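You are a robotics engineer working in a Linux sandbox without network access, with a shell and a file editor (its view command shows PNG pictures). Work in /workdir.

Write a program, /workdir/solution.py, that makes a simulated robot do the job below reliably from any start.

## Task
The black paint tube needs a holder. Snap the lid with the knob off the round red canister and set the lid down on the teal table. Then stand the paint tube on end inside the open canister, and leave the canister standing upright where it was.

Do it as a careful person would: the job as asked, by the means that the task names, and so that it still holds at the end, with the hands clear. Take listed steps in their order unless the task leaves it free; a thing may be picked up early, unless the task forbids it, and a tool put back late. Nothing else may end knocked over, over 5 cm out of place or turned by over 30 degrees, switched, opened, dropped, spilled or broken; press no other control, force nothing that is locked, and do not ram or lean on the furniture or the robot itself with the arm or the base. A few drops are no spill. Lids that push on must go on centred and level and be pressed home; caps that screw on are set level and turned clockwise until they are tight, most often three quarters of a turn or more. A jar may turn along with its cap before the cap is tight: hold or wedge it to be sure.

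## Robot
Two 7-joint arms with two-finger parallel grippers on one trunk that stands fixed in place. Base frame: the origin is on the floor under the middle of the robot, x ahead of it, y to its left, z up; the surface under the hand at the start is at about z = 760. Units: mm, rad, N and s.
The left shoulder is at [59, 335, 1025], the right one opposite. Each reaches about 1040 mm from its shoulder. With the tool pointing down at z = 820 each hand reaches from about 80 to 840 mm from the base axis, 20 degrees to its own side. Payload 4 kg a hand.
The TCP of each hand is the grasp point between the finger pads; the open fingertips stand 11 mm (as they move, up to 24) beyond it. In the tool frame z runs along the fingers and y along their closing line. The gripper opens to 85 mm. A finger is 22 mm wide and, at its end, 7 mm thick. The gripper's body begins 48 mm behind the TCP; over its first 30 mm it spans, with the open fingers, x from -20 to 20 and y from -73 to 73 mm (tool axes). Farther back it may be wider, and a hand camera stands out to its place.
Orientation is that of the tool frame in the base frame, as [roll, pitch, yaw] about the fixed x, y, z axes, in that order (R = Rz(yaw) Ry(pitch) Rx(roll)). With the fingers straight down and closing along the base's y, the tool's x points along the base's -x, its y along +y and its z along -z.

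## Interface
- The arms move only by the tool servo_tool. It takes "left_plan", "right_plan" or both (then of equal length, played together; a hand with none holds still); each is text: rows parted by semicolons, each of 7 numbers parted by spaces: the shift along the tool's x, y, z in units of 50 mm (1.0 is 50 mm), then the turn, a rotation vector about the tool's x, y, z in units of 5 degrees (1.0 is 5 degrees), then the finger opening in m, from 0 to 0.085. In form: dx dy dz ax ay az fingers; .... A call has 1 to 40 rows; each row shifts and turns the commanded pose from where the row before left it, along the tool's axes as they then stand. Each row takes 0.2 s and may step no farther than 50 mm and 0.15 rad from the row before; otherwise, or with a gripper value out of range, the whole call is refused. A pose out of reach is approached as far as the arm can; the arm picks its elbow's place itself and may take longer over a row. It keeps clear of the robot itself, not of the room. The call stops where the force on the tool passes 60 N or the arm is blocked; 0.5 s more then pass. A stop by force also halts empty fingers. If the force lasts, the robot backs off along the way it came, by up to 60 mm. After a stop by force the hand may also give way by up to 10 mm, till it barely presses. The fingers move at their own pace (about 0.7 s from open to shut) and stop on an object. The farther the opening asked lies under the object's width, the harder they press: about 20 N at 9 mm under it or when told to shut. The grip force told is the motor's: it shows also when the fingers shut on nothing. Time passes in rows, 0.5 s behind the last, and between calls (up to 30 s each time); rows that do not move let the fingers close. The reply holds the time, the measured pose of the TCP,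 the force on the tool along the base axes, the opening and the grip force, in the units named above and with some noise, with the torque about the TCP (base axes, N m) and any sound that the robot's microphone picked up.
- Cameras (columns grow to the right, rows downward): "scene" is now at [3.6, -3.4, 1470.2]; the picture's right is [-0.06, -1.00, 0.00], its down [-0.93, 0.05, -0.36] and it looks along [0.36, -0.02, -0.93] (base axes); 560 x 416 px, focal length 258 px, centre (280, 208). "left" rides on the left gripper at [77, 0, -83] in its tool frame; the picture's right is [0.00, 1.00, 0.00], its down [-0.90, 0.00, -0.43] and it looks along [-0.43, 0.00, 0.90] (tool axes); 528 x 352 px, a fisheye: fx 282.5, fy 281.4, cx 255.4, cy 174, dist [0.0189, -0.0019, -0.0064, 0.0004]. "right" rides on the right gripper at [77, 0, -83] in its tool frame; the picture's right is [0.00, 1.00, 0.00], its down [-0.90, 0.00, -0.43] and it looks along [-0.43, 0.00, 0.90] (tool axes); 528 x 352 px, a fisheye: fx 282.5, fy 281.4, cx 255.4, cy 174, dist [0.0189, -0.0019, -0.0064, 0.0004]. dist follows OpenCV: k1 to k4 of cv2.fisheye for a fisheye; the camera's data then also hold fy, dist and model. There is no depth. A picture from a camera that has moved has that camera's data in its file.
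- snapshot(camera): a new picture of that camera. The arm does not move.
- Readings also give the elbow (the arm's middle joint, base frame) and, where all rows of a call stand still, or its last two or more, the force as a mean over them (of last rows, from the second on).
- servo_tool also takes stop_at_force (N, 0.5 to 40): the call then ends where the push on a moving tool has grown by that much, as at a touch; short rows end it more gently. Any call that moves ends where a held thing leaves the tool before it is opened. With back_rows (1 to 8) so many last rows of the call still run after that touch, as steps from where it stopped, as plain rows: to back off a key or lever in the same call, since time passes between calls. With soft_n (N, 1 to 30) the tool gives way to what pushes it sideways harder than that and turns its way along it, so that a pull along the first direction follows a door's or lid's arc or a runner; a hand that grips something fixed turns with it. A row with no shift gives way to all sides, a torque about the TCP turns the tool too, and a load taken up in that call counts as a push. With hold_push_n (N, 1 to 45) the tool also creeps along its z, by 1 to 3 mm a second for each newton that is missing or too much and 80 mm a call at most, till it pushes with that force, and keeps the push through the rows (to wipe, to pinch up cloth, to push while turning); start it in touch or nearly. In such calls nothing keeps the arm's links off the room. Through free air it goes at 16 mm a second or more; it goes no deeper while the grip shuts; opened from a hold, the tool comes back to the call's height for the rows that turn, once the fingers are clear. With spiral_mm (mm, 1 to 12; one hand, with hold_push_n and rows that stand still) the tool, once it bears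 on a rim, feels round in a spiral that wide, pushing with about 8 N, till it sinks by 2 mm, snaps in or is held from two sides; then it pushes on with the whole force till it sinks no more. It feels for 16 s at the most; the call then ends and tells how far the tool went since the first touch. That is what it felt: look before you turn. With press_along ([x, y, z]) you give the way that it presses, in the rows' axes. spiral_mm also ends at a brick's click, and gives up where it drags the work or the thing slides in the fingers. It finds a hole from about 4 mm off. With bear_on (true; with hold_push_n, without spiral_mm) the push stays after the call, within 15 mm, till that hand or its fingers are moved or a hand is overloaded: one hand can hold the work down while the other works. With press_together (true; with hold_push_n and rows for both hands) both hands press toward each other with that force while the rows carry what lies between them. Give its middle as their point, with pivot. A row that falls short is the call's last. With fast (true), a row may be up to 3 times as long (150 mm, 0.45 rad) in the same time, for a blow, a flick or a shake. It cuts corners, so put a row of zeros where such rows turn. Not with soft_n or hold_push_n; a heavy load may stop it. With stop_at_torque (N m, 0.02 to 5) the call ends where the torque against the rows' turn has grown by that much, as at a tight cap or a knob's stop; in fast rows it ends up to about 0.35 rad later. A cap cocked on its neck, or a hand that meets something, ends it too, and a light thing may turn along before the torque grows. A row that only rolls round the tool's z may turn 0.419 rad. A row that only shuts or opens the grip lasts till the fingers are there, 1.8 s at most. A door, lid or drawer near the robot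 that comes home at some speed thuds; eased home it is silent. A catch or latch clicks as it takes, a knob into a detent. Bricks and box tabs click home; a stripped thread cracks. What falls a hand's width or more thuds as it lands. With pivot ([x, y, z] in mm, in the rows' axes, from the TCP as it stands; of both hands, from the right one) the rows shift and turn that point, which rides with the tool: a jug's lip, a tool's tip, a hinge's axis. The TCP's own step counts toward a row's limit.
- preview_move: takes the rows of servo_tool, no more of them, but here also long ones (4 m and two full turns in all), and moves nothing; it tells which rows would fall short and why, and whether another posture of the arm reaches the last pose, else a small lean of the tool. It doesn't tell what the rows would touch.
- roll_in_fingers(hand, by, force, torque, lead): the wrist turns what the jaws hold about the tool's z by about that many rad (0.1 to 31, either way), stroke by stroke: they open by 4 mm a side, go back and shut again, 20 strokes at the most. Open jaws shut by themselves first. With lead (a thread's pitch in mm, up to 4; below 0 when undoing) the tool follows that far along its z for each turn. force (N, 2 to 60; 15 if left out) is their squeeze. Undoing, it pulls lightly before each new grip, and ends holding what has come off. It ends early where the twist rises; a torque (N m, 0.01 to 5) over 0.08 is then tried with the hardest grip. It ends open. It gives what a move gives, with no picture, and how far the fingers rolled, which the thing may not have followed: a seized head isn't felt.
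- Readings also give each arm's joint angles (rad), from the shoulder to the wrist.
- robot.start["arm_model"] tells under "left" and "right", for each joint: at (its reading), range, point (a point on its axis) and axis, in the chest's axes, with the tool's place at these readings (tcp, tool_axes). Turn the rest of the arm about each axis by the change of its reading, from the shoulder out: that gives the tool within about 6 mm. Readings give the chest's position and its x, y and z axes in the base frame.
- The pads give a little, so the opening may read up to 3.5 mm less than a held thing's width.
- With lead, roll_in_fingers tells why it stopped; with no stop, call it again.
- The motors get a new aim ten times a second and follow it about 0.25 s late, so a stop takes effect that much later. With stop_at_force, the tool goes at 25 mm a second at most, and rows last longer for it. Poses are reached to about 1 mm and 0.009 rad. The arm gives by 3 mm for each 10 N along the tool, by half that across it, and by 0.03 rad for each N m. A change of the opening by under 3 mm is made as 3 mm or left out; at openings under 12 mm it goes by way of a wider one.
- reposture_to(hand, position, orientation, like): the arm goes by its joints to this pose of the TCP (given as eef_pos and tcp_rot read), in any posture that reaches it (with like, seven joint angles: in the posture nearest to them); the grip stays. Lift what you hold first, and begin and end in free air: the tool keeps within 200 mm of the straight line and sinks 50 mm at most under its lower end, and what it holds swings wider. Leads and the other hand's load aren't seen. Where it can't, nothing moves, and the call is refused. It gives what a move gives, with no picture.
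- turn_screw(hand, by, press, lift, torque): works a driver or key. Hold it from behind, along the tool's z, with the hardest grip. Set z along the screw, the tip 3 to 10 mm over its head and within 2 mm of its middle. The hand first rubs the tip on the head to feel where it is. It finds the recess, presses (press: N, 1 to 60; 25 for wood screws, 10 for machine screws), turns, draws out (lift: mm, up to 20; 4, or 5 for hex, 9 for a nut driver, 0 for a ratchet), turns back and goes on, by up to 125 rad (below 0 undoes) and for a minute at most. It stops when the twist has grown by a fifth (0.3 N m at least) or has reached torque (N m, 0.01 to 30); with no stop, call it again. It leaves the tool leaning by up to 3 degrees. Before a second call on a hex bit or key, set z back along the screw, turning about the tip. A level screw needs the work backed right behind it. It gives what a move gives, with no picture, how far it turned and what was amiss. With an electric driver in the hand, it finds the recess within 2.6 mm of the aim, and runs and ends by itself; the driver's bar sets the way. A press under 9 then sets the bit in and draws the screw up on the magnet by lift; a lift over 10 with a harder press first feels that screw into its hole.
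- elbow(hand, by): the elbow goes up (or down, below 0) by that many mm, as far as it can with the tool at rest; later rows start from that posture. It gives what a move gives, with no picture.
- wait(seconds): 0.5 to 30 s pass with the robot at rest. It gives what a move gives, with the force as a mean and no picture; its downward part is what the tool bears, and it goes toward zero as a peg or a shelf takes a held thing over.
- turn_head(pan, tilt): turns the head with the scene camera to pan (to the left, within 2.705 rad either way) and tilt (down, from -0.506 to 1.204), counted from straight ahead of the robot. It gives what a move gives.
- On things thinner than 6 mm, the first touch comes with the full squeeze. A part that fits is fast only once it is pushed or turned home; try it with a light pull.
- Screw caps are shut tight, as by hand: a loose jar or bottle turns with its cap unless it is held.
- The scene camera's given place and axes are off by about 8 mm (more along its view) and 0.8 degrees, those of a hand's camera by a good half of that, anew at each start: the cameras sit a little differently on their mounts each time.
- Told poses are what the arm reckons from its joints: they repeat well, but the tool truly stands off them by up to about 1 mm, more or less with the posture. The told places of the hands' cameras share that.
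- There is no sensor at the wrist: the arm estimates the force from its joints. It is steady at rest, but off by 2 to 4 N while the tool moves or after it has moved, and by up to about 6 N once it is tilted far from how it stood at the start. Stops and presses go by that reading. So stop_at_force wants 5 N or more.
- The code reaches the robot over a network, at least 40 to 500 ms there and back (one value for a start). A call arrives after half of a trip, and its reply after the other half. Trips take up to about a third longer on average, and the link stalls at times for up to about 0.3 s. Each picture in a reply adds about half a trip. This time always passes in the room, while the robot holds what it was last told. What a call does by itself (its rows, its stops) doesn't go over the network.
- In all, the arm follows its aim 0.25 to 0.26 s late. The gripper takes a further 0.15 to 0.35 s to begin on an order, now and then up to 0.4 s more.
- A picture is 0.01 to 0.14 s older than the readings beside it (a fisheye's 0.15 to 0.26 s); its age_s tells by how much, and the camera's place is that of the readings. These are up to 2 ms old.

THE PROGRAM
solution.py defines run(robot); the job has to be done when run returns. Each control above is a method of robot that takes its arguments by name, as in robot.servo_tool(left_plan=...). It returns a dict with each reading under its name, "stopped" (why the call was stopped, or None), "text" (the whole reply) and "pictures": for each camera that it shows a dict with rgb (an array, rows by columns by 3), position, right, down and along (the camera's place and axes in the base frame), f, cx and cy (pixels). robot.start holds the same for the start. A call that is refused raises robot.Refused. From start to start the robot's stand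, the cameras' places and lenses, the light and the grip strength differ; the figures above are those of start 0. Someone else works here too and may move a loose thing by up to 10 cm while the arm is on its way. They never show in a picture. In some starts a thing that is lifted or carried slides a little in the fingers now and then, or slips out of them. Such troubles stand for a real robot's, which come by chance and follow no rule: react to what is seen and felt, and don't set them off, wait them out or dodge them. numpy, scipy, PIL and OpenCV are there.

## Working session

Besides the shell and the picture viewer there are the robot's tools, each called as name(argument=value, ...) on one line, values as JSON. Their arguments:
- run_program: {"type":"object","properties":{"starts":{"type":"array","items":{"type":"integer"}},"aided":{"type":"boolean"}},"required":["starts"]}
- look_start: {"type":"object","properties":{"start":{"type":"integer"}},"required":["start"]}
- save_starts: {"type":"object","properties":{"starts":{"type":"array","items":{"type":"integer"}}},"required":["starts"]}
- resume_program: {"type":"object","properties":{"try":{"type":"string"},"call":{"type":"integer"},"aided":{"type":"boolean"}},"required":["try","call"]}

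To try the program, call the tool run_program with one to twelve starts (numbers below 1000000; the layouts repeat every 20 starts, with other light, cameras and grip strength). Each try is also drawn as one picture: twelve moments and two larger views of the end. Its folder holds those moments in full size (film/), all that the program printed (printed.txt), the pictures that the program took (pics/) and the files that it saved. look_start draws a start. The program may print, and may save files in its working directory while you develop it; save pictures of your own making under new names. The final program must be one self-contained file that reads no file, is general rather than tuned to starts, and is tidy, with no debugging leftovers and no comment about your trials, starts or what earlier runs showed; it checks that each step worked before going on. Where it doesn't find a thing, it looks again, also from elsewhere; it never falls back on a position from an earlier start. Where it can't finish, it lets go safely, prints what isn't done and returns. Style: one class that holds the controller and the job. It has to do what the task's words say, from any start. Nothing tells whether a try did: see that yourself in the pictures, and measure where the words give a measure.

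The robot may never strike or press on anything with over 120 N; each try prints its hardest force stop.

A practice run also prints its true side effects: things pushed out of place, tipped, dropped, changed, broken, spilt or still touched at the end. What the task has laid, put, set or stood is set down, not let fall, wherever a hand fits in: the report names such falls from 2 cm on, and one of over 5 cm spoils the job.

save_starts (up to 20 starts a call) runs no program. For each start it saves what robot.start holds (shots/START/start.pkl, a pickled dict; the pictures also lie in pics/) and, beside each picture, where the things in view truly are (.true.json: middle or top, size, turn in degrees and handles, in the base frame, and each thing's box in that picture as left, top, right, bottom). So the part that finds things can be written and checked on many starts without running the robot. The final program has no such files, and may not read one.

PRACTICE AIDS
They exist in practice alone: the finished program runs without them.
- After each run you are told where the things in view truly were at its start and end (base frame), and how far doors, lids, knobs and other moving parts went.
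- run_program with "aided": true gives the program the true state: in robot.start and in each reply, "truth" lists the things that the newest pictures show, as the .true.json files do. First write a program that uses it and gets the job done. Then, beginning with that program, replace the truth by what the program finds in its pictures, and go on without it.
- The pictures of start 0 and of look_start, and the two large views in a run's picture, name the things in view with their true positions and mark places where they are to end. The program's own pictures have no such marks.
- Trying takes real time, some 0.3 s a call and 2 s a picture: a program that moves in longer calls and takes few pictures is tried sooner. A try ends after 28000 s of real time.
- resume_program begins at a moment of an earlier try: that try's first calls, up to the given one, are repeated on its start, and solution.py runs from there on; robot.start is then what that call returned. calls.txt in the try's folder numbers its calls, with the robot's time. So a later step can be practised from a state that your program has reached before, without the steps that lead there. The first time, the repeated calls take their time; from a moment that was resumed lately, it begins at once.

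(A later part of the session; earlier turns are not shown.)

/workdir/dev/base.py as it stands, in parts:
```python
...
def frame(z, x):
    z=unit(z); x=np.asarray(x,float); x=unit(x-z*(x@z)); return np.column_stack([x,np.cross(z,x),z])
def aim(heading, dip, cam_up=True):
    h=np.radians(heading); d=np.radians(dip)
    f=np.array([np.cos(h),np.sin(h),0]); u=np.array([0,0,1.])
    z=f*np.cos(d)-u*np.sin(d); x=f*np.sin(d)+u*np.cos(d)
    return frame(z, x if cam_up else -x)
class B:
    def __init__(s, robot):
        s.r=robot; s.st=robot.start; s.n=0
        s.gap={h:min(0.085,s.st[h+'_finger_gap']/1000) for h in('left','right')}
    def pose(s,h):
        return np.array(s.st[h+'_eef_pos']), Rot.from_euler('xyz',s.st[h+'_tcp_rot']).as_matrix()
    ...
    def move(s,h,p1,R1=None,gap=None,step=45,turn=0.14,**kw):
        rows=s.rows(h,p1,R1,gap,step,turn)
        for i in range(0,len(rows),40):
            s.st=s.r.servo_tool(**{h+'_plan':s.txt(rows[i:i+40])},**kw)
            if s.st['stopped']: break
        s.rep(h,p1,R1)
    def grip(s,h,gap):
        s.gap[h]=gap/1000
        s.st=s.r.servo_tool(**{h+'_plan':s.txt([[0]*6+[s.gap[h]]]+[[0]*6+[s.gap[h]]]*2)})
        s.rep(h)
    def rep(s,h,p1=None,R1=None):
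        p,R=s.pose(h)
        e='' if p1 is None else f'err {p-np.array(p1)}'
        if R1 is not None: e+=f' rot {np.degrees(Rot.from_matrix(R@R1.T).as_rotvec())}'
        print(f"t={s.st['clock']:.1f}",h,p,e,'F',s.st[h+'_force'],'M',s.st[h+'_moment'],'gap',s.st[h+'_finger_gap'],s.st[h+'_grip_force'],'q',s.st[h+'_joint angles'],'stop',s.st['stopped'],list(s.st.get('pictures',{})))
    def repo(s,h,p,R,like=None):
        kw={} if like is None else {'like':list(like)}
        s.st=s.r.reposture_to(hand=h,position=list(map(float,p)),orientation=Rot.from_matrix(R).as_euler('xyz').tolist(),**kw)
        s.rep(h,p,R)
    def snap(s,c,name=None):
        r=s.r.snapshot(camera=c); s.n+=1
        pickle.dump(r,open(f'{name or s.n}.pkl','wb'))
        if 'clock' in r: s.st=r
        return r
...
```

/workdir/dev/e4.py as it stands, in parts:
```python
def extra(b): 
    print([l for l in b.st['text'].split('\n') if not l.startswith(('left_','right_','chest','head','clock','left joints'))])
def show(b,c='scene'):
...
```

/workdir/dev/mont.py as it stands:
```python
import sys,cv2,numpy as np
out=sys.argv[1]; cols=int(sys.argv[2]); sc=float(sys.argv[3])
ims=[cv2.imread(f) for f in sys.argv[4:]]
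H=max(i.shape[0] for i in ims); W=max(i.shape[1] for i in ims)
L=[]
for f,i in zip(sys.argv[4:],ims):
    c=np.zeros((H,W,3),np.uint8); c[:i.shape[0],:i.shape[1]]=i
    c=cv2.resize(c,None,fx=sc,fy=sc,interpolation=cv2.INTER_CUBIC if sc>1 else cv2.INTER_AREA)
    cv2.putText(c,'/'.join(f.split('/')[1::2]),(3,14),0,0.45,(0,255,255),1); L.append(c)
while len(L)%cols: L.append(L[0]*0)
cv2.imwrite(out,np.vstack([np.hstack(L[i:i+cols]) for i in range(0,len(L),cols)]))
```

resume_program(try="007_start3", call=38, aided=true)

```text
start 3: the program ran to its end; ended at 116 s after 84 calls; force stops 0; side effects: none; picture: runs/010_start3/film.png
truly, at the start (base frame, mm): canister middle [320.0, 110.0, 800.0], turned 90.0 degrees; paint tube middle [279.0, -140.0, 775.0], turned 160.0 degrees; lid middle [320.0, 110.0, 848.0], turned 90.0 degrees; box lid middle [520.0, 350.0, 857.0], turned 102.0 degrees; stapler arm middle [319.0, 331.0, 801.0], turned to -0.0 degrees (shut 0.0, open 9.0); craft kit in cellophane middle [485.0, -81.0, 765.0], turned 66.0 degrees; gift box middle [520.0, 350.0, 808.0], turned 102.0 degrees; craft kit in cellophane middle [504.0, -208.0, 768.0], turned 68.0 degrees; stapler middle [320.0, 330.0, 776.0], turned 110.0 degrees; craft kit in cellophane middle [641.0, -127.0, 771.0], turned 66.0 degrees; craft kit in cellophane middle [627.0, -270.0, 773.0], turned 75.0 degrees; paper gift bag middle [508.0, -506.0, 874.0]
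truly, at the end (base frame, mm): canister middle [320.0, 110.0, 800.0], turned 90.0 degrees; paint tube middle [316.0, 89.0, 835.0], turned -105.0 degrees; oval tin top [320.0, 110.0, 764.0], turned 90.0 degrees; lid middle [469.0, 160.0, 782.0], turned 90.0 degrees; stapler arm middle [319.0, 331.0, 801.0], turned to -0.0 degrees (shut 0.0, open 9.0); stapler middle [320.0, 330.0, 776.0], turned 110.0 degrees; paper gift bag middle [508.0, -506.0, 874.0]; box lid middle [520.0, 350.0, 857.0], turned 102.0 degrees; paper gift bag middle [412.0, -514.0, 874.0]; paper gift bag middle [587.0, -508.0, 874.0]; gift box middle [520.0, 350.0, 808.0], turned 102.0 degrees; craft kit in cellophane middle [485.0, -81.0, 765.0], turned 66.0 degrees; paper gift bag middle [657.0, -502.0, 874.0]; craft kit in cellophane middle [504.0, -208.0, 768.0], turned 68.0 degrees; paper gift bag middle [730.0, -483.0, 874.0]; craft kit in cellophane middle [627.0, -270.0, 773.0], turned 75.0 degrees
truly, parts that move: stapler arm turns from 0 (shut) to 9 (open) degrees: -0 at the start, -0 to -0 on the way, -0 at the end
9, -0.9, 1.9] [320.6 122.2 874.8]
   down [322.0, 113.0, 834.0] 90 22.0 [764.0, 903.0] [-1.0, -0.5, 1.1] [321.4 123.  869. ]
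   39 [321.0, 113.0, 833.0] 90 -107.0 [764.0, 903.0] [-1.0, -0.7, 1.7] [321.3 123.  869. ]
   55 [321.0, 113.0, 833.0] 90 -107.0 [764.0, 903.0] [-0.9, -0.5, 1.8] [321.3 123.  869. ]
0 3 held [322.0, 114.0, 840.0] 87 -97.0 [770.0, 910.0] [-1.0, -1.4, 1.6] [320.4 121.8 875. ]
   down [323.0, 114.0, 835.0] 87 -93.0 [765.0, 905.0] [-0.6, -0.6, -0.2] [321.9 122.1 869.8]
   39 [322.0, 118.0, 833.0] 90 -105.0 [764.0, 903.0] [0.1, -0.5, 0.2] [321.4 121.9 869.3]
   55 [322.0, 118.0, 833.0] 90 -105.0 [764.0, 903.0] [0.1, -0.6, 0.3] [321.3 122.1 869.1]
0 -3 held [322.0, 110.0, 841.0] 93 87.0 [771.0, 912.0] [0.0, -2.5, 0.9] [320.6 122.7 874.7]
   down [322.0, 111.0, 834.0] 92 74.0 [764.0, 905.0] [0.9, -1.0, -2.2] [321.2 123.  867.8]
   39 [321.0, 107.0, 834.0] 90 -97.0 [764.0, 903.0] [0.4, -1.4, -1.3] [320.7 122.8 868. ]
   55 [321.0, 107.0, 833.0] 90 -105.0 [764.0, 903.0] [0.7, -1.5, -1.4] [320.7 122.8 868. ]
1 3 held [320.0, 110.0, 842.0] 90 -6.0 [771.0, 913.0] [-1.6, -1.0, 2.4] [321.  121.4 875.1]
   down [320.0, 112.0, 834.0] 90 -11.0 [764.0, 905.0] [-0.7, -1.7, 1.5] [321.  122.6 867.5]
   39 [318.0, 112.0, 834.0] 90 -15.0 [764.0, 905.0] [-0.9, -1.6, 1.3] [321.  122.6 867.5]
   55 [314.0, 113.0, 833.0] 90 -118.0 [764.0, 903.0] [-0.8, -1.7, 1.2] [321.  122.6 867.5]
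1 -3 held [323.0, 110.0, 842.0] 90 166.0 [772.0, 912.0] [-0.1, -1.5, 1.6] [320.8 121.8 875.5]
   down [323.0, 111.0, 834.0] 89 -161.0 [764.0, 904.0] [-1.9, -2.1, 1.0] [320.4 121.9 867.4]
   39 [324.0, 111.0, 834.0] 90 -166.0 [764.0, 903.0] [-1.7, -2.0, 0.9] [320.4 122.  867.4]
   55 [325.0, 112.0, 833.0] 90 -109.0 [764.0, 903.0] [-1.9, -1.9, 0.8] [320.4 122.  867.4]
0 5 held [323.0, 114.0, 840.0] 85 -82.0 [769.0, 912.0] [-0.9, -3.0, -0.4] [321.9 122.5 875.3]
   down [322.0, 114.0, 835.0] 84 -79.0 [764.0, 907.0] [-1.4, -1.2, -0.5] [321.5 122.8 870.3]
   39 [321.0, 121.0, 833.0] 90 -6.0 [764.0, 903.0] [-1.4, -1.7, 0.2] [321.5 122.8 870.4]
   55 [321.0, 121.0, 833.0] 90 -110.0 [764.0, 903.0] [-1.4, -1.7, 0.0] [321.5 122.8 870.4]
0 -5 held [323.0, 109.0, 843.0] 95 89.0 [773.0, 914.0] [-2.8, -4.0, 1.6] [322.3 122.8 875.3]
   down [321.0, 109.0, 835.0] 94 87.0 [764.0, 906.0] [-0.1, -1.9, 2.5] [320.1 122.8 866.9]
   39 [316.0, 89.0, 835.0] 78 -105.0 [763.0, 907.0] [0.0, -2.7, 2.2] [320.1 122.8 866.9]
   55 [316.0, 89.0, 835.0] 78 -105.0 [763.0, 907.0] [0.2, -2.8, 2.2] [320.1 122.7 866.9]
```

```bash
cd /workdir; cat > dev/e5.py <<'EOF'
class A(B):
    def log(s,*a):
        print(*a,file=s.f,flush=True)
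    def rep(s,h,p1=None,R1=None):
        p,R=s.pose(h)
        ex=[l[:150] for l in s.st['text'].split('\n') if not l.startswith(('left_','right_','chest','head','clock','left joints','right joints'))]
        s.log(f"t={s.st['clock']:.1f}",h,p,'gap',s.st[h+'_finger_gap'],s.st[h+'_grip_force'],'q',np.array(s.st[h+'_joint angles']),'elb',np.round(s.st[h+'_elbow']),ex or '')
    def show(s,c='left'):
        s.snap(c)
        for t in s.st['truth']:
            if t['name'] in('canister','lid','paint tube','stapler','gift box'):
                v=np.array(t['centre']+[t['tilt'],t['yaw']]); o=s.known.get(t['name'])
                if o is None or np.abs(o-v).max()>0.5:
                    s.log('     ',t['name'],v); s.known[t['name']]=v
    def at(s,n): return s.known[n][:3].copy()
def run(robot):
    b=A(robot); b.known={}; b.f=open('log.txt','w')
    K=frame([0,0,-1],[-1,0,0])
    b.move('right',[400,-330,1130])
    b.show('scene')
    b.repo('left',[400,130,1080],K,like=[-0.25,0.4,-1.05,1.5,0.35,1.45,2.3]); b.show()
    for z in (1000,930):
        c=b.at('lid'); b.move('left',[c[0],c[1],z],K,gap=85); b.show()
    c=b.at('lid')
    b.move('left',[c[0],c[1],878],K,gap=50); b.show()
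    b.grip('left',0)
    b.move('left',[c[0],c[1],905],K,step=8); b.show()
    s=c+[150,50,0]
    b.move('left',[s[0],s[1],905],K,step=25); b.show()
    b.move('left',[s[0],s[1],825],K,step=25)
    b.move('left',[s[0],s[1],806],K,step=3,stop_at_force=6)
    b.grip('left',40)
    b.move('left',[s[0],s[1],950],K); b.show()
    phi=65
    def plan():
        t=b.at('paint tube'); h=b.known['paint tube'][4]-180
        h=(h+180)%360-180
        cap=np.array([np.cos(np.radians(h)),np.sin(np.radians(h)),0])
        P=aim(h,phi,cam_up=False)
        g=t+cap*(69.5-97); g[2]=776
        return g-P[:,2]*12.5,P
    tcp,P=plan()
    b.move('left',tcp+[50,0,150],K,gap=85); b.show()
    tcp,P=plan()
    b.move('left',tcp+[0,0,70],P); b.show()
    tcp,P=plan()
    b.move('left',tcp+[0,0,10],P,gap=60)
    b.move('left',tcp,P,stop_at_force=8); b.show()
    b.grip('left',0)
    b.move('left',tcp+[0,0,30],P,step=10); b.show()
    b.move('left',tcp+[60,60,180],P,step=25); b.show()
    Q=aim(-90,90-phi); c=b.at('canister')
    top=np.array([c[0],c[1],764+97])-Q[:,2]*12.5
    b.move('left',top+[0,-60,110],Q,turn=0.1); b.show()
    c=b.at('canister'); top=np.array([c[0],c[1],764+97])-Q[:,2]*12.5
    b.move('left',top+[0,0,100],Q); b.show()
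    b.move('right',[c[0]-110,c[1]-130,1020],aim(45,70,False)); b.show('right')
    b.move('left',top+[0,0,20],Q); b.show(); b.show('right')
    b.move('left',top+[0,0,-8],Q,step=2,stop_at_force=5); b.show()
    b.grip('left',60)
    p,R=b.pose('left')
    b.move('left',p-Q[:,2]*80,Q); b.show(); b.show('right')
EOF
cat dev/base.py dev/e5.py > solution.py
```

```text
(no output)
```

run_program(starts=[5,6,7,8,9,10,11,12], aided=true)

```text
start 5: the program ran to its end; ended at 58 s after 47 calls; force stops 0; side effects: none; picture: runs/011_start5/film.png
truly, at the start (base frame, mm): canister middle [420.0, 110.0, 800.0], turned 90.0 degrees; paint tube middle [379.0, -140.0, 775.0], turned 160.0 degrees; oval tin top [420.0, 110.0, 764.0], turned 90.0 degrees; stapler arm middle [419.0, 331.0, 801.0], turned to -0.0 degrees (shut 0.0, open 9.0); box lid middle [620.0, 350.0, 857.0], turned 102.0 degrees; lid middle [420.0, 110.0, 848.0], turned 90.0 degrees; craft kit in cellophane middle [585.0, -81.0, 765.0], turned 66.0 degrees; craft kit in cellophane middle [604.0, -208.0, 768.0], turned 68.0 degrees; stapler middle [420.0, 330.0, 776.0], turned 110.0 degrees; gift box middle [620.0, 350.0, 808.0], turned 102.0 degrees; craft kit in cellophane middle [741.0, -127.0, 771.0], turned 66.0 degrees; disc sander plug middle [482.0, 600.0, 845.0], turned 90.0 degrees; craft kit in cellophane middle [727.0, -270.0, 773.0], turned 75.0 degrees; paper gift bag middle [512.0, -514.0, 874.0]; paper gift bag middle [608.0, -506.0, 874.0]; paper gift bag middle [687.0, -508.0, 874.0]
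truly, at the end (base frame, mm): canister middle [420.0, 110.0, 800.0], turned 90.0 degrees; paint tube middle [418.0, 110.0, 833.0], turned -103.0 degrees; oval tin top [420.0, 110.0, 764.0], turned 90.0 degrees; stapler arm middle [419.0, 331.0, 801.0], turned to -0.0 degrees (shut 0.0, open 9.0); lid middle [570.0, 159.0, 782.0], turned 90.0 degrees; stapler middle [420.0, 330.0, 776.0], turned 110.0 degrees; box lid middle [620.0, 350.0, 857.0], turned 102.0 degrees; gift box middle [620.0, 350.0, 808.0], turned 102.0 degrees; craft kit in cellophane middle [585.0, -81.0, 765.0], turned 66.0 degrees
truly, parts that move: stapler arm turns from 0 (shut) to 9 (open) degrees: -0 at the start, -0 to -0 on the way, -0 at the end

start 6: the program ran to its end; ended at 65 s after 47 calls; force stops 0; side effects: none; picture: runs/011_start6/film.png
truly, at the start (base frame, mm): canister middle [370.0, 110.0, 800.0], turned 90.0 degrees; paint tube middle [329.0, -140.0, 775.0], turned 160.0 degrees; oval tin top [370.0, 110.0, 764.0], turned 90.0 degrees; box lid middle [570.0, 350.0, 857.0], turned 102.0 degrees; gift box middle [570.0, 350.0, 808.0], turned 102.0 degrees; craft kit in cellophane middle [554.0, -208.0, 768.0], turned 68.0 degrees; craft kit in cellophane middle [535.0, -81.0, 765.0], turned 66.0 degrees; stapler arm middle [370.0, 331.0, 801.0], turned to -0.0 degrees (shut 0.0, open 9.0); stapler middle [370.0, 330.0, 776.0], turned 110.0 degrees; disc sander plug middle [432.0, 600.0, 845.0], turned 90.0 degrees; craft kit in cellophane middle [691.0, -127.0, 771.0], turned 66.0 degrees; craft kit in cellophane middle [677.0, -270.0, 773.0], turned 75.0 degrees; lid middle [370.0, 110.0, 848.0], turned 90.0 degrees; disc sander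 cord middle [593.0, 572.0, 768.0]; paper gift bag middle [558.0, -507.0, 874.0]; paper gift bag middle [461.0, -514.0, 874.0]
truly, at the end (base frame, mm): canister middle [370.0, 109.0, 800.0], turned 90.0 degrees; paint tube middle [370.0, 92.0, 833.0], turned -89.0 degrees; oval tin top [370.0, 109.0, 764.0], turned 90.0 degrees; stapler arm middle [370.0, 331.0, 801.0], turned to -0.0 degrees (shut 0.0, open 9.0); lid middle [520.0, 159.0, 782.0], turned 90.0 degrees; stapler middle [370.0, 330.0, 776.0], turned 110.0 degrees; box lid middle [570.0, 350.0, 857.0], turned 102.0 degrees; gift box middle [570.0, 350.0, 808.0], turned 102.0 degrees; craft kit in cellophane middle [535.0, -81.0, 765.0], turned 66.0 degrees
truly, parts that move: stapler arm turns from 0 (shut) to 9 (open) degrees: -0 at the start, -0 to -0 on the way, -0 at the end

start 7: the program ran to its end; ended at 62 s after 47 calls; force stops 0; side effects: none; picture: runs/011_start7/film.png
truly, at the start (base frame, mm): canister middle [320.0, 110.0, 800.0], turned 90.0 degrees; paint tube middle [279.0, -140.0, 775.0], turned 160.0 degrees; box lid middle [520.0, 350.0, 857.0], turned 102.0 degrees; gift box middle [520.0, 350.0, 808.0], turned 102.0 degrees; stapler arm middle [320.0, 331.0, 801.0], turned to -0.0 degrees (shut 0.0, open 9.0); disc sander plug middle [382.0, 600.0, 845.0], turned 90.0 degrees; craft kit in cellophane middle [485.0, -81.0, 765.0], turned 66.0 degrees; stapler middle [320.0, 330.0, 776.0], turned 110.0 degrees; craft kit in cellophane middle [504.0, -208.0, 768.0], turned 68.0 degrees; lid middle [320.0, 110.0, 848.0], turned 90.0 degrees; disc sander cord middle [543.0, 572.0, 768.0]; craft kit in cellophane middle [641.0, -127.0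, 771.0], turned 66.0 degrees; paper gift bag middle [508.0, -507.0, 874.0]; craft kit in cellophane middle [627.0, -270.0, 773.0], turned 75.0 degrees; paper gift bag middle [411.0, -514.0, 874.0]
truly, at the end (base frame, mm): canister middle [320.0, 110.0, 800.0], turned 90.0 degrees; paint tube middle [321.0, 104.0, 833.0], turned -90.0 degrees; oval tin top [320.0, 110.0, 764.0], turned 90.0 degrees; stapler arm middle [320.0, 331.0, 801.0], turned to -0.0 degrees (shut 0.0, open 9.0); lid middle [469.0, 160.0, 782.0], turned 90.0 degrees; stapler middle [320.0, 330.0, 776.0], turned 110.0 degrees; box lid middle [520.0, 350.0, 857.0], turned 102.0 degrees; gift box middle [520.0, 350.0, 808.0], turned 102.0 degrees; craft kit in cellophane middle [485.0, -81.0, 765.0], turned 66.0 degrees
truly, parts that move: stapler arm turns from 0 (shut) to 9 (open) degrees: -0 at the start, -0 to -0 on the way, -0 at the end

start 8: the program ran to its end; ended at 46 s after 47 calls; force stops 0; side effects: none; picture: runs/011_start8/film.png
truly, at the start (base frame, mm): canister middle [370.0, 60.0, 800.0], turned 90.0 degrees; paint tube middle [329.0, -190.0, 775.0], turned 160.0 degrees; oval tin top [370.0, 60.0, 764.0], turned 90.0 degrees; lid middle [370.0, 60.0, 848.0], turned 90.0 degrees; craft kit in cellophane middle [554.0, -258.0, 768.0], turned 68.0 degrees; craft kit in cellophane middle [535.0, -131.0, 765.0], turned 66.0 degrees; box lid middle [570.0, 300.0, 857.0], turned 102.0 degrees; stapler arm middle [369.0, 281.0, 801.0], turned to -0.0 degrees (shut 0.0, open 9.0); craft kit in cellophane middle [691.0, -177.0, 771.0], turned 66.0 degrees; gift box middle [570.0, 300.0, 808.0], turned 102.0 degrees; craft kit in cellophane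 middle [677.0, -320.0, 773.0], turned 75.0 degrees; stapler middle [370.0, 280.0, 776.0], turned 110.0 degrees; paper gift bag middle [558.0, -556.0, 874.0]; paper gift bag middle [462.0, -564.0, 874.0]; paper gift bag middle [637.0, -558.0, 874.0]; paper gift bag middle [707.0, -552.0, 874.0]
truly, at the end (base frame, mm): canister middle [369.0, 60.0, 800.0], turned 90.0 degrees; paint tube middle [367.0, 60.0, 833.0], turned -100.0 degrees; oval tin top [369.0, 60.0, 764.0], turned 90.0 degrees; stapler arm middle [369.0, 281.0, 801.0], turned to -0.0 degrees (shut 0.0, open 9.0); lid middle [519.0, 109.0, 782.0], turned 90.0 degrees; stapler middle [370.0, 280.0, 776.0], turned 110.0 degrees; box lid middle [570.0, 300.0, 857.0], turned 102.0 degrees; gift box middle [570.0, 300.0, 808.0], turned 102.0 degrees; craft kit in cellophane middle [535.0, -131.0, 765.0], turned 66.0 degrees
truly, parts that move: stapler arm turns from 0 (shut) to 9 (open) degrees: -0 at the start, -0 to -0 on the way, -0 at the end

start 9: the program ran to its end; ended at 52 s after 47 calls; force stops 0; side effects: none; picture: runs/011_start9/film.png
truly, at the start (base frame, mm): canister middle [420.0, 110.0, 800.0], turned 90.0 degrees; paint tube middle [379.0, -140.0, 775.0], turned 160.0 degrees; lid middle [420.0, 110.0, 848.0], turned 90.0 degrees; box lid middle [620.0, 350.0, 857.0], turned 102.0 degrees; stapler arm middle [419.0, 331.0, 801.0], turned to -0.0 degrees (shut 0.0, open 9.0); gift box middle [620.0, 350.0, 808.0], turned 102.0 degrees; stapler middle [420.0, 330.0, 776.0], turned 110.0 degrees; craft kit in cellophane middle [585.0, -81.0, 765.0], turned 66.0 degrees; craft kit in cellophane middle [604.0, -208.0, 768.0], turned 68.0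 degrees; disc sander plug middle [482.0, 600.0, 845.0], turned 90.0 degrees; paper gift bag middle [512.0, -514.0, 874.0]; craft kit in cellophane middle [741.0, -127.0, 771.0], turned 66.0 degrees; paper gift bag middle [608.0, -506.0, 874.0]
truly, at the end (base frame, mm): canister middle [420.0, 110.0, 800.0], turned 90.0 degrees; paint tube middle [420.0, 109.0, 833.0], turned -99.0 degrees; oval tin top [420.0, 110.0, 764.0], turned 90.0 degrees; stapler arm middle [419.0, 331.0, 801.0], turned to -0.0 degrees (shut 0.0, open 9.0); lid middle [570.0, 160.0, 782.0], turned 90.0 degrees; stapler middle [420.0, 330.0, 776.0], turned 110.0 degrees; box lid middle [620.0, 350.0, 857.0], turned 102.0 degrees; gift box middle [620.0, 350.0, 808.0], turned 102.0 degrees; craft kit in cellophane middle [585.0, -81.0, 765.0], turned 66.0 degrees
truly, parts that move: stapler arm turns from 0 (shut) to 9 (open) degrees: -0 at the start, -0 to -0 on the way, -0 at the end

start 10: the program ran to its end; ended at 54 s after 47 calls; force stops 0; side effects: none; picture: runs/011_start10/film.png
truly, at the start (base frame, mm): canister middle [370.0, 110.0, 800.0], turned 90.0 degrees; paint tube middle [329.0, -140.0, 775.0], turned 160.0 degrees; box lid middle [570.0, 350.0, 857.0], turned 102.0 degrees; lid middle [370.0, 110.0, 848.0], turned 90.0 degrees; stapler arm middle [369.0, 331.0, 801.0], turned to -0.0 degrees (shut 0.0, open 9.0); gift box middle [570.0, 350.0, 808.0], turned 102.0 degrees; craft kit in cellophane middle [535.0, -81.0, 765.0], turned 66.0 degrees; stapler middle [370.0, 330.0, 776.0], turned 110.0 degrees; craft kit in cellophane middle [554.0, -208.0, 768.0], turned 68.0 degrees; craft kit in cellophane middle [691.0,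 -127.0, 771.0], turned 66.0 degrees; disc sander plug middle [432.0, 600.0, 845.0], turned 90.0 degrees; paper gift bag middle [462.0, -514.0, 874.0]; paper gift bag middle [558.0, -506.0, 874.0]; craft kit in cellophane middle [677.0, -270.0, 773.0], turned 75.0 degrees
truly, at the end (base frame, mm): canister middle [370.0, 111.0, 800.0], turned 90.0 degrees; paint tube middle [370.0, 107.0, 833.0], turned -95.0 degrees; oval tin top [370.0, 111.0, 764.0], turned 90.0 degrees; stapler arm middle [369.0, 331.0, 801.0], turned to -0.0 degrees (shut 0.0, open 9.0); lid middle [520.0, 160.0, 782.0], turned 90.0 degrees; stapler middle [370.0, 330.0, 776.0], turned 110.0 degrees; box lid middle [570.0, 350.0, 857.0], turned 102.0 degrees; gift box middle [570.0, 350.0, 808.0], turned 102.0 degrees; craft kit in cellophane middle [535.0, -81.0, 765.0], turned 66.0 degrees
truly, parts that move: stapler arm turns from 0 (shut) to 9 (open) degrees: -0 at the start, -0 to -0 on the way, -0 at the end

start 11: the program ran to its end; ended at 51 s after 47 calls; force stops 0; side effects: none; picture: runs/011_start11/film.png
truly, at the start (base frame, mm): canister middle [320.0, 110.0, 800.0], turned 90.0 degrees; paint tube middle [279.0, -140.0, 775.0], turned 160.0 degrees; box lid middle [520.0, 350.0, 857.0], turned 102.0 degrees; gift box middle [520.0, 350.0, 808.0], turned 102.0 degrees; stapler arm middle [320.0, 331.0, 801.0], turned to -0.0 degrees (shut 0.0, open 9.0); lid middle [320.0, 110.0, 848.0], turned 90.0 degrees; craft kit in cellophane middle [485.0, -81.0, 765.0], turned 66.0 degrees; stapler middle [320.0, 330.0, 776.0], turned 110.0 degrees; craft kit in cellophane middle [504.0, -208.0, 768.0], turned 68.0 degrees; craft kit in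 cellophane middle [641.0, -127.0, 771.0], turned 66.0 degrees; disc sander plug middle [382.0, 600.0, 845.0], turned 90.0 degrees; craft kit in cellophane middle [627.0, -270.0, 773.0], turned 75.0 degrees; disc sander cord middle [543.0, 572.0, 768.0]; paper gift bag middle [508.0, -507.0, 874.0]; paper gift bag middle [411.0, -514.0, 874.0]
truly, at the end (base frame, mm): canister middle [320.0, 110.0, 800.0], turned 90.0 degrees; paint tube middle [321.0, 110.0, 833.0], turned -97.0 degrees; oval tin top [320.0, 110.0, 764.0], turned 90.0 degrees; stapler arm middle [320.0, 331.0, 801.0], turned to -0.0 degrees (shut 0.0, open 9.0); lid middle [469.0, 160.0, 782.0], turned 90.0 degrees; stapler middle [320.0, 330.0, 776.0], turned 110.0 degrees; box lid middle [520.0, 350.0, 857.0], turned 102.0 degrees; gift box middle [520.0, 350.0, 808.0], turned 102.0 degrees; craft kit in cellophane middle [485.0, -81.0, 765.0], turned 66.0 degrees; disc sander plug middle [382.0, 600.0, 845.0], turned 90.0 degrees
truly, parts that move: stapler arm turns from 0 (shut) to 9 (open) degrees: -0 at the start, -0 to -0 on the way, -0 at the end

start 12: the program ran to its end; ended at 84 s after 47 calls; force stops 0; side effects: none; picture: runs/011_start12/film.png
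truly, at the start (base frame, mm): canister middle [420.0, 110.0, 800.0], turned 90.0 degrees; paint tube middle [379.0, -140.0, 775.0], turned 160.0 degrees; oval tin top [420.0, 110.0, 764.0], turned 90.0 degrees; box lid middle [620.0, 350.0, 857.0], turned 102.0 degrees; gift box middle [620.0, 350.0, 808.0], turned 102.0 degrees; stapler arm middle [420.0, 331.0, 801.0], turned to -0.0 degrees (shut 0.0, open 9.0); lid middle [420.0, 110.0, 848.0], turned 90.0 degrees; stapler middle [420.0, 330.0, 776.0], turned 110.0 degrees; disc sander plug middle [482.0, 600.0, 845.0], turned 90.0 degrees; craft kit in cellophane middle [585.0, -81.0, 765.0], turned 66.0 degrees; craft kit in cellophane middle [604.0, -208.0, 768.0], turned 68.0 degrees; disc sander cord middle [643.0, 572.0, 768.0]; craft kit in cellophane middle [741.0, -127.0, 771.0], turned 66.0 degrees; paper gift bag middle [511.0, -514.0, 874.0]
truly, at the end (base frame, mm): canister middle [420.0, 110.0, 800.0], turned 90.0 degrees; paint tube middle [419.0, 110.0, 833.0], turned -101.0 degrees; oval tin top [420.0, 110.0, 764.0], turned 90.0 degrees; stapler arm middle [420.0, 331.0, 801.0], turned to -0.0 degrees (shut 0.0, open 9.0); lid middle [567.0, 166.0, 782.0], turned 88.0 degrees; stapler middle [420.0, 330.0, 776.0], turned 110.0 degrees; box lid middle [620.0, 350.0, 857.0], turned 102.0 degrees; gift box middle [620.0, 350.0, 808.0], turned 102.0 degrees; craft kit in cellophane middle [585.0, -81.0, 765.0], turned 66.0 degrees
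truly, parts that move: stapler arm turns from 0 (shut) to 9 (open) degrees: -0 at the start, -0 to -0 on the way, -0 at the end
```

```bash
cd /workdir; for s in 5 6 7 8 9 10 11 12; do echo "== $s"; grep -E '^      (lid|paint|can)' runs/011_start$s/log.txt | tail -n +4 | tr -s ' ' | tr -d '\n' | sed 's/paint tube/T/g; s/\. / /g'; echo; grep -v 'as much as was asked' runs/011_start$s/log.txt | grep "\['" | sed 's/q \[.*elb//' | cut -c1-220; done; cat runs/011_start6/log.txt | cut -c1-130 | grep '^t'
```

```text
== 5
 lid [420 110 875 0 90.] lid [570 161 874 0 90.] lid [570 159 782 0 90.] T [ 380 -140 806 1 161.] T [439 -81 954 1 161.] T [419 48 944 89 -67.] T [419 109 933 90 -29.] T [419 108 933 90 -32.] T [420 108 853 89 -54.] T [419 109 834 89 -63.] T [ 418 110 833 90 -103.]
t=17.5 left [419.8 109.8 905.6] gap 20.5 29.7  [ 292.  350. 1375.] ['heard: pop']
== 6
 canister [370 109 800 0 90.] lid [370 109 876 0 90.] lid [520 161 875 5 90.] lid [520 159 782 0 90.] T [ 330 -141 805 2 160.] T [389 -81 953 6 160.] T [371 42 941 98 90.] T [370 103 932 98 88.] T [370 104 852 98 92.] T [371 103 835 98 92.] T [370 92 833 90 -89.]
t=23.5 left [370.3 110.1 877.9] gap 20.4 28.4  [ 281.  341. 1383.] ['heard: pop']
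== 7
 lid [319 110 876 0 90.] lid [471 159 876 3 90.] lid [469 160 782 0 90.] T [ 280 -140 806 1 160.] T [340 -80 955 1 160.] T [320 47 943 93 85.] T [320 108 932 93 87.] T [320 108 933 93 89.] T [321 107 852 93 92.] T [319 109 834 94 106.] T [321 104 833 90 -90.]
t=24.1 left [319.7 110.3 905.3] gap 20.4 38.6  [ 233.  343. 1408.] ['heard: pop']
== 8
 canister [369 60 800 0 90.] lid [369 59 873 0 90.] lid [520 111 872 1 90.] lid [519 109 782 0 90.] T [ 329 -190 805 0 160.] T [ 388 -130 955 1 160.] T [368 -1 942 89 -58.] T [368 58 932 89 -68.] T [368 58 932 89 -70.] T [368 59 852 89 -68.] T [368 59 834 89 -71.] T [ 367 60 833 90 -100.]
t=10.8 left [369.6  59.2 904.8] gap 20.4 20.9  [ 285.  312. 1380.] ['heard: pop']
== 9
 lid [421 110 875 0 90.] lid [569 160 874 0 90.] lid [570 160 782 0 90.] T [ 379 -141 806 1 160.] T [439 -80 955 1 160.] T [ 420 50 942 90 -140.] T [420 109 933 89 -90.] T [420 109 933 89 -89.] T [420 109 853 89 -86.] T [420 109 834 90 -91.] T [420 109 833 90 -99.]
t=10.9 left [420.1 109.8 878.1] gap 20.4 38.7  [ 307.  343. 1365.] ['heard: pop']
== 10
 canister [370 111 800 0 90.] lid [370 110 874 1 90.] lid [520 160 874 0 90.] lid [520 160 782 0 90.] T [ 329 -139 806 1 160.] T [390 -79 955 1 160.] T [370 49 942 92 96.] T [370 110 932 92 79.] T [370 110 852 91 88.] T [370 109 834 91 86.] T [370 107 833 90 -95.]
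t=13.0 left [370.6 110.2 904.8] gap 20.5 37.1  [ 266.  347. 1392.] ['heard: pop']
== 11
 lid [319 110 876 0 90.] lid [470 161 875 0 90.] lid [469 160 782 0 90.] T [ 280 -141 805 3 159.] T [339 -81 955 3 159.] T [ 320 50 942 90 -155.] T [ 320 108 933 90 -127.] T [ 320 108 933 90 -124.] T [ 321 108 853 90 -161.] T [ 321 109 834 90 -159.] T [321 110 833 90 -97.]
t=11.2 left [321.  110.  877.4] gap 20.3 21.9  [ 253.  333. 1399.] ['heard: pop']
== 12
 lid [418 110 875 0 90.] lid [570 157 873 10 90.] lid [567 166 782 0 88.] T [ 379 -140 804 0 160.] T [439 -79 955 1 160.] T [419 49 942 90 -26.] T [419 108 933 90 -63.] T [419 108 933 90 -67.] T [419 108 853 89 -88.] T [419 109 834 89 -86.] T [ 419 110 833 90 -101.]
t=30.2 left [419.3 110.4 905.4] gap 20.5 39.3  [ 291.  348. 1376.] ['heard: pop']
t=1.6 right [ 399.6 -330.2 1130.3] gap 85.1 0.0 q [-0.77  0.12 -0.86  1.51  0.09  1.55  3.05] elb [  86. -366. 1443.] 
t=17.4 left [ 400.3  129.8 1080.4] gap 85.1 0.1 q [-0.22  0.37 -1.07  1.49  0.32  1.47  2.29] elb [ 201.  370. 1419.] 
t=18.7 left [369.4 110.2 999.8] gap 85.1 0.1 q [-0.14  0.39 -1.04  1.74  0.36  1.22  2.15] elb [ 212.  361. 1416.] 
t=20.1 left [370.4 109.7 929.4] gap 85.1 0.1 q [-0.07  0.48 -0.96  1.88  0.47  1.02  2.05] elb [ 250.  352. 1400.] 
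t=21.4 left [370.2 109.8 877.5] gap 50.3 0.0 q [-0.01  0.57 -0.89  1.96  0.56  0.89  1.98] elb [ 282.  341. 1382.] 
t=23.5 left [370.3 110.1 877.9] gap 20.4 28.4 q [-0.02  0.56 -0.89  1.96  0.56  0.89  1.98] elb [ 281.  341. 1383.] ['heard: pop']
t=24.9 left [369.9 109.5 906. ] gap 20.4 29.1 q [-0.04  0.52 -0.93  1.92  0.51  0.96  2.01] elb [ 264.  346. 1392.] 
t=27.2 left [520.5 160.7 904.2] gap 20.7 28.8 q [-0.14  0.73 -0.86  1.55  0.59  1.14  2.3 ] elb [ 333.  378. 1342.] 
t=28.9 left [519.8 159.5 824.6] gap 20.7 28.9 q [-0.1   0.83 -0.78  1.64  0.69  0.96  2.22] elb [ 366.  369. 1312.] 
t=30.9 left [520.  159.2 814.6] gap 20.4 28.5 q [-0.1   0.85 -0.77  1.65  0.7   0.93  2.22] elb [ 370.  370. 1306.] ["stopped in r
t=32.6 left [519.7 159.2 814.5] gap 40.0 0.1 q [-0.1   0.85 -0.77  1.65  0.7   0.93  2.21] elb [ 370.  370. 1306.] 
t=34.2 left [520.2 160.1 950.7] gap 40.0 0.2 q [-0.16  0.68 -0.89  1.47  0.54  1.25  2.35] elb [ 316.  378. 1356.] 
t=36.6 left [ 348.3 -128.9  935.5] gap 85.1 0.0 q [ 0.61  0.78 -0.8   1.29  0.56  1.3   1.73] elb [ 304.  169. 1328.] 
t=38.5 left [ 297.6 -129.1  858.1] gap 85.1 0.1 q [ 0.91  0.65 -0.56  1.86  1.11  0.79  1.3 ] elb [ 219.  135. 1362.] 
t=39.8 left [ 298.5 -129.1  797.6] gap 60.3 0.0 q [ 0.98  0.76 -0.47  1.9   1.27  0.7   1.12] elb [ 226.   95. 1332.] 
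t=40.8 left [ 298.5 -128.3  786.5] gap 60.3 0.0 q [ 1.    0.78 -0.45  1.9   1.31  0.69  1.06] elb [ 224.   86. 1326.] 
t=42.9 left [ 298.3 -128.2  786.9] gap 35.5 28.7 q [ 1.    0.78 -0.45  1.9   1.31  0.69  1.06] elb [ 224.   86. 1326.] 
t=44.3 left [ 298.7 -128.3  817.6] gap 35.5 28.6 q [ 0.95  0.72 -0.5   1.88  1.21  0.73  1.19] elb [ 224.  109. 1343.] 
t=46.6 left [357.4 -68.3 967.8] gap 35.5 29.2 q [ 0.58  0.42 -0.72  1.83  0.83  0.87  1.75] elb [ 203.  244. 1411.] 
t=52.3 left [371.   59.7 975.2] gap 35.5 29.0 q [-0.85  1.01 -1.33  2.25 -0.53  0.31  1.92] elb [ 284.  602. 1255.] 
t=53.5 left [369.6 119.8 966.9] gap 35.5 28.8 q [-1.02  0.98 -1.26  2.24 -0.48  0.5   1.98] elb [ 234.  629. 1265.] 
t=56.9 right [ 259.6  -20.2 1020.3] gap 85.1 0.1 q [-1.08  0.04 -2.13  2.04  0.17  0.79  2.78] elb [  52. -348. 1445.] 
t=58.2 left [369.5 120.6 886.4] gap 35.5 29.0 q [-0.95  1.2  -1.12  2.27 -0.37  0.33  2.09] elb [ 279.  653. 1183.] 
t=61.7 left [370.4 120.1 868.9] gap 35.5 28.1 q [-0.94  1.25 -1.09  2.27 -0.34  0.3   2.11] elb [ 287.  656. 1165.] ["stopped in r
t=63.5 left [370.5 120.1 868.9] gap 60.3 0.1 q [-0.94  1.24 -1.09  2.26 -0.35  0.3   2.11] elb [ 288.  655. 1166.] 
t=64.6 left [369.6 193.3 902.7] gap 60.3 0.1 q [-1.14  1.11 -1.09  2.2  -0.29  0.61  2.08] elb [ 209.  674. 1216.] 
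```

```bash
cd /workdir; ls runs/011_start6/pics/*.png | xargs -n1 basename | tr '\n' ' '; python3 dev/mont.py v/a.png 4 0.85 $(for s in 6 8 11 12; do ls runs/011_start$s/pics/*_left.png | sed -n '2p;9p'; ls runs/011_start$s/pics/*_right.png | sed -n '2p;4p'; done)
```

```text
000_left.png 000_right.png 000_scene.png 002_scene.png 005_left.png 007_left.png 009_left.png 011_left.png 015_left.png 017_left.png 024_left.png 026_left.png 028_left.png 032_left.png 035_left.png 038_left.png 041_left.png 043_left.png 045_right.png 048_left.png 049_right.png 051_left.png 055_left.png 056_right.png 
```

View /workdir/v/a.png

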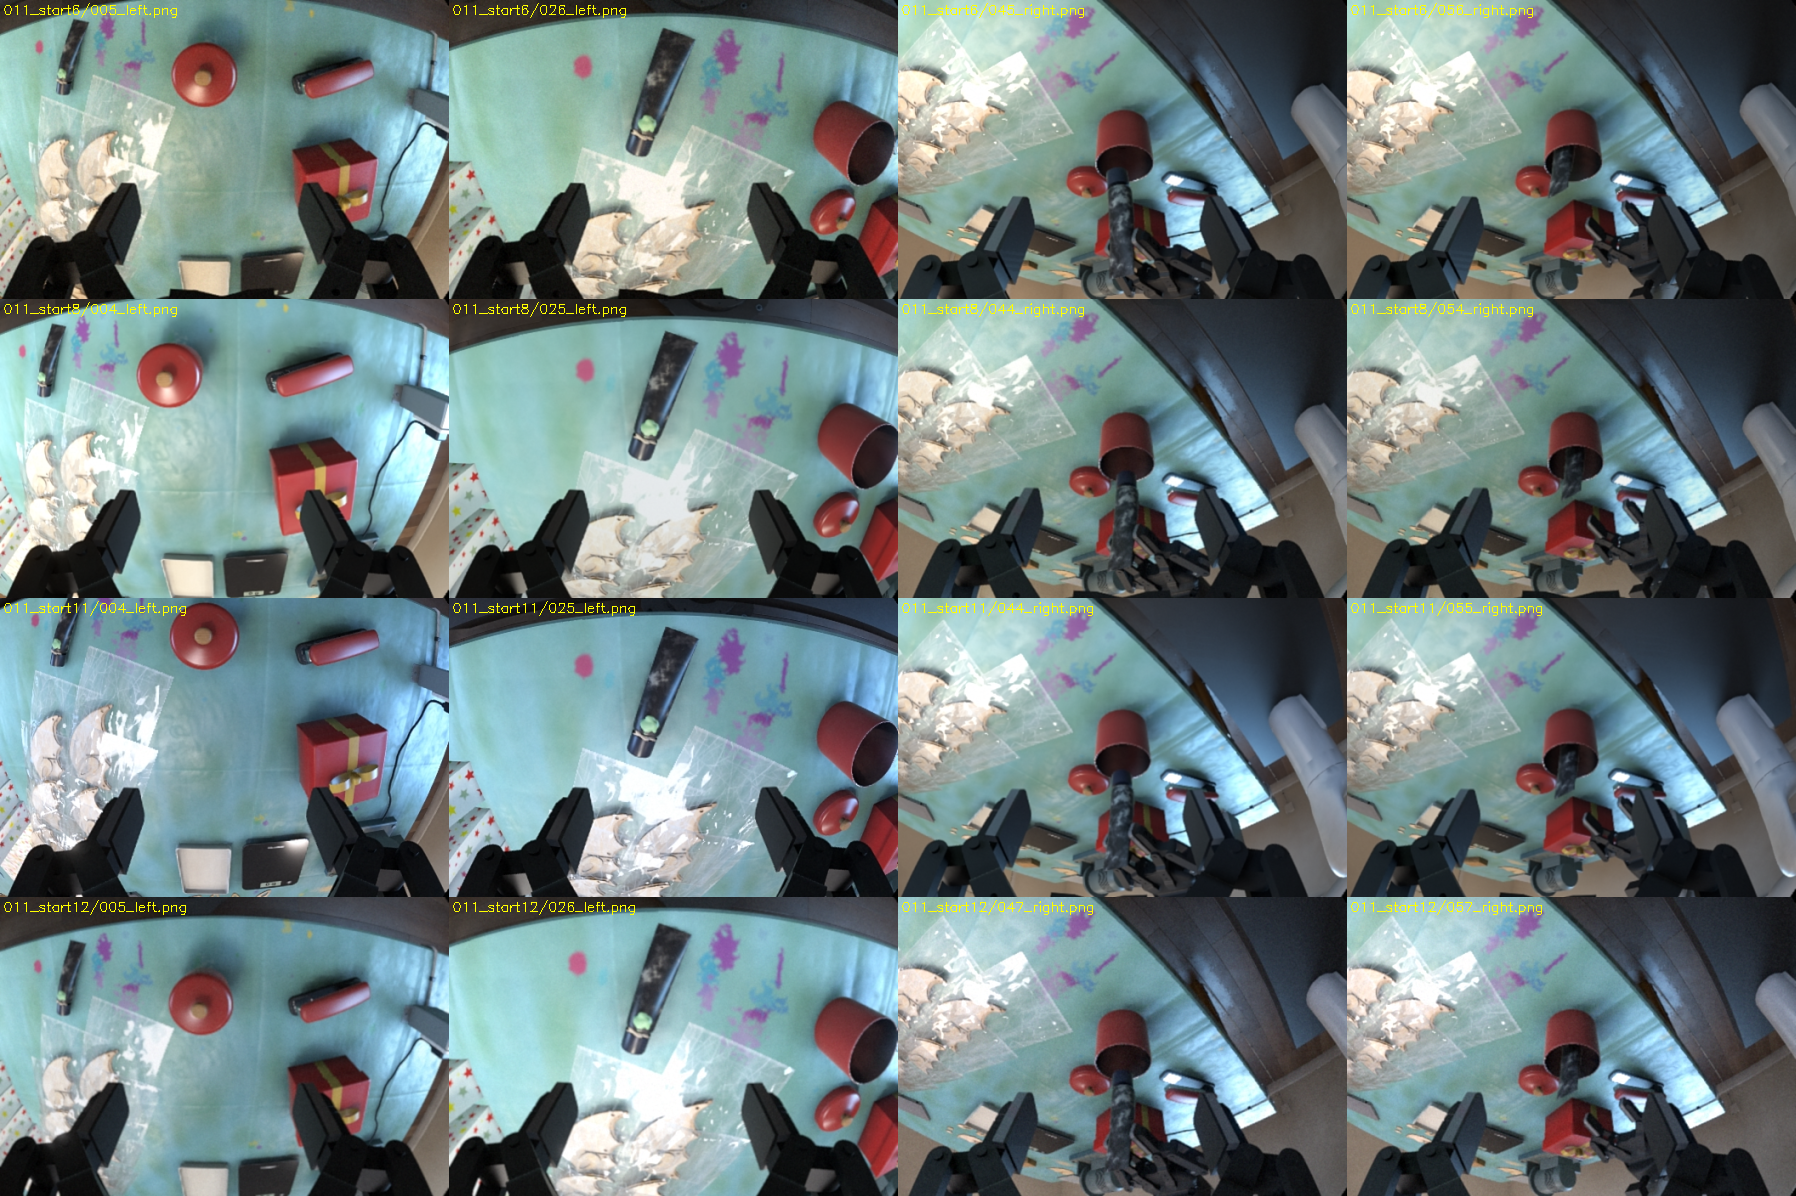

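```bash
cd /workdir; cat > /tmp/a.py <<'EOF'
import cv2,numpy as np,glob
rows=[]
for s in (6,9,7):
    fs=sorted(glob.glob(f'runs/011_start{s}/pics/*_left.png'))
    row=[]
    for f in [fs[i] for i in (11,12,13,14,15)]:
        im=cv2.imread(f)[140:352,175:345]
        im=(255*(im/255.)**0.6).astype(np.uint8)
        row.append(cv2.resize(im,None,fx=2,fy=2,interpolation=cv2.INTER_CUBIC))
    rows.append(np.hstack(row))
cv2.imwrite('v/a.png',np.vstack(rows))
EOF
python3 /tmp/a.py
```

```text
(no output)
```

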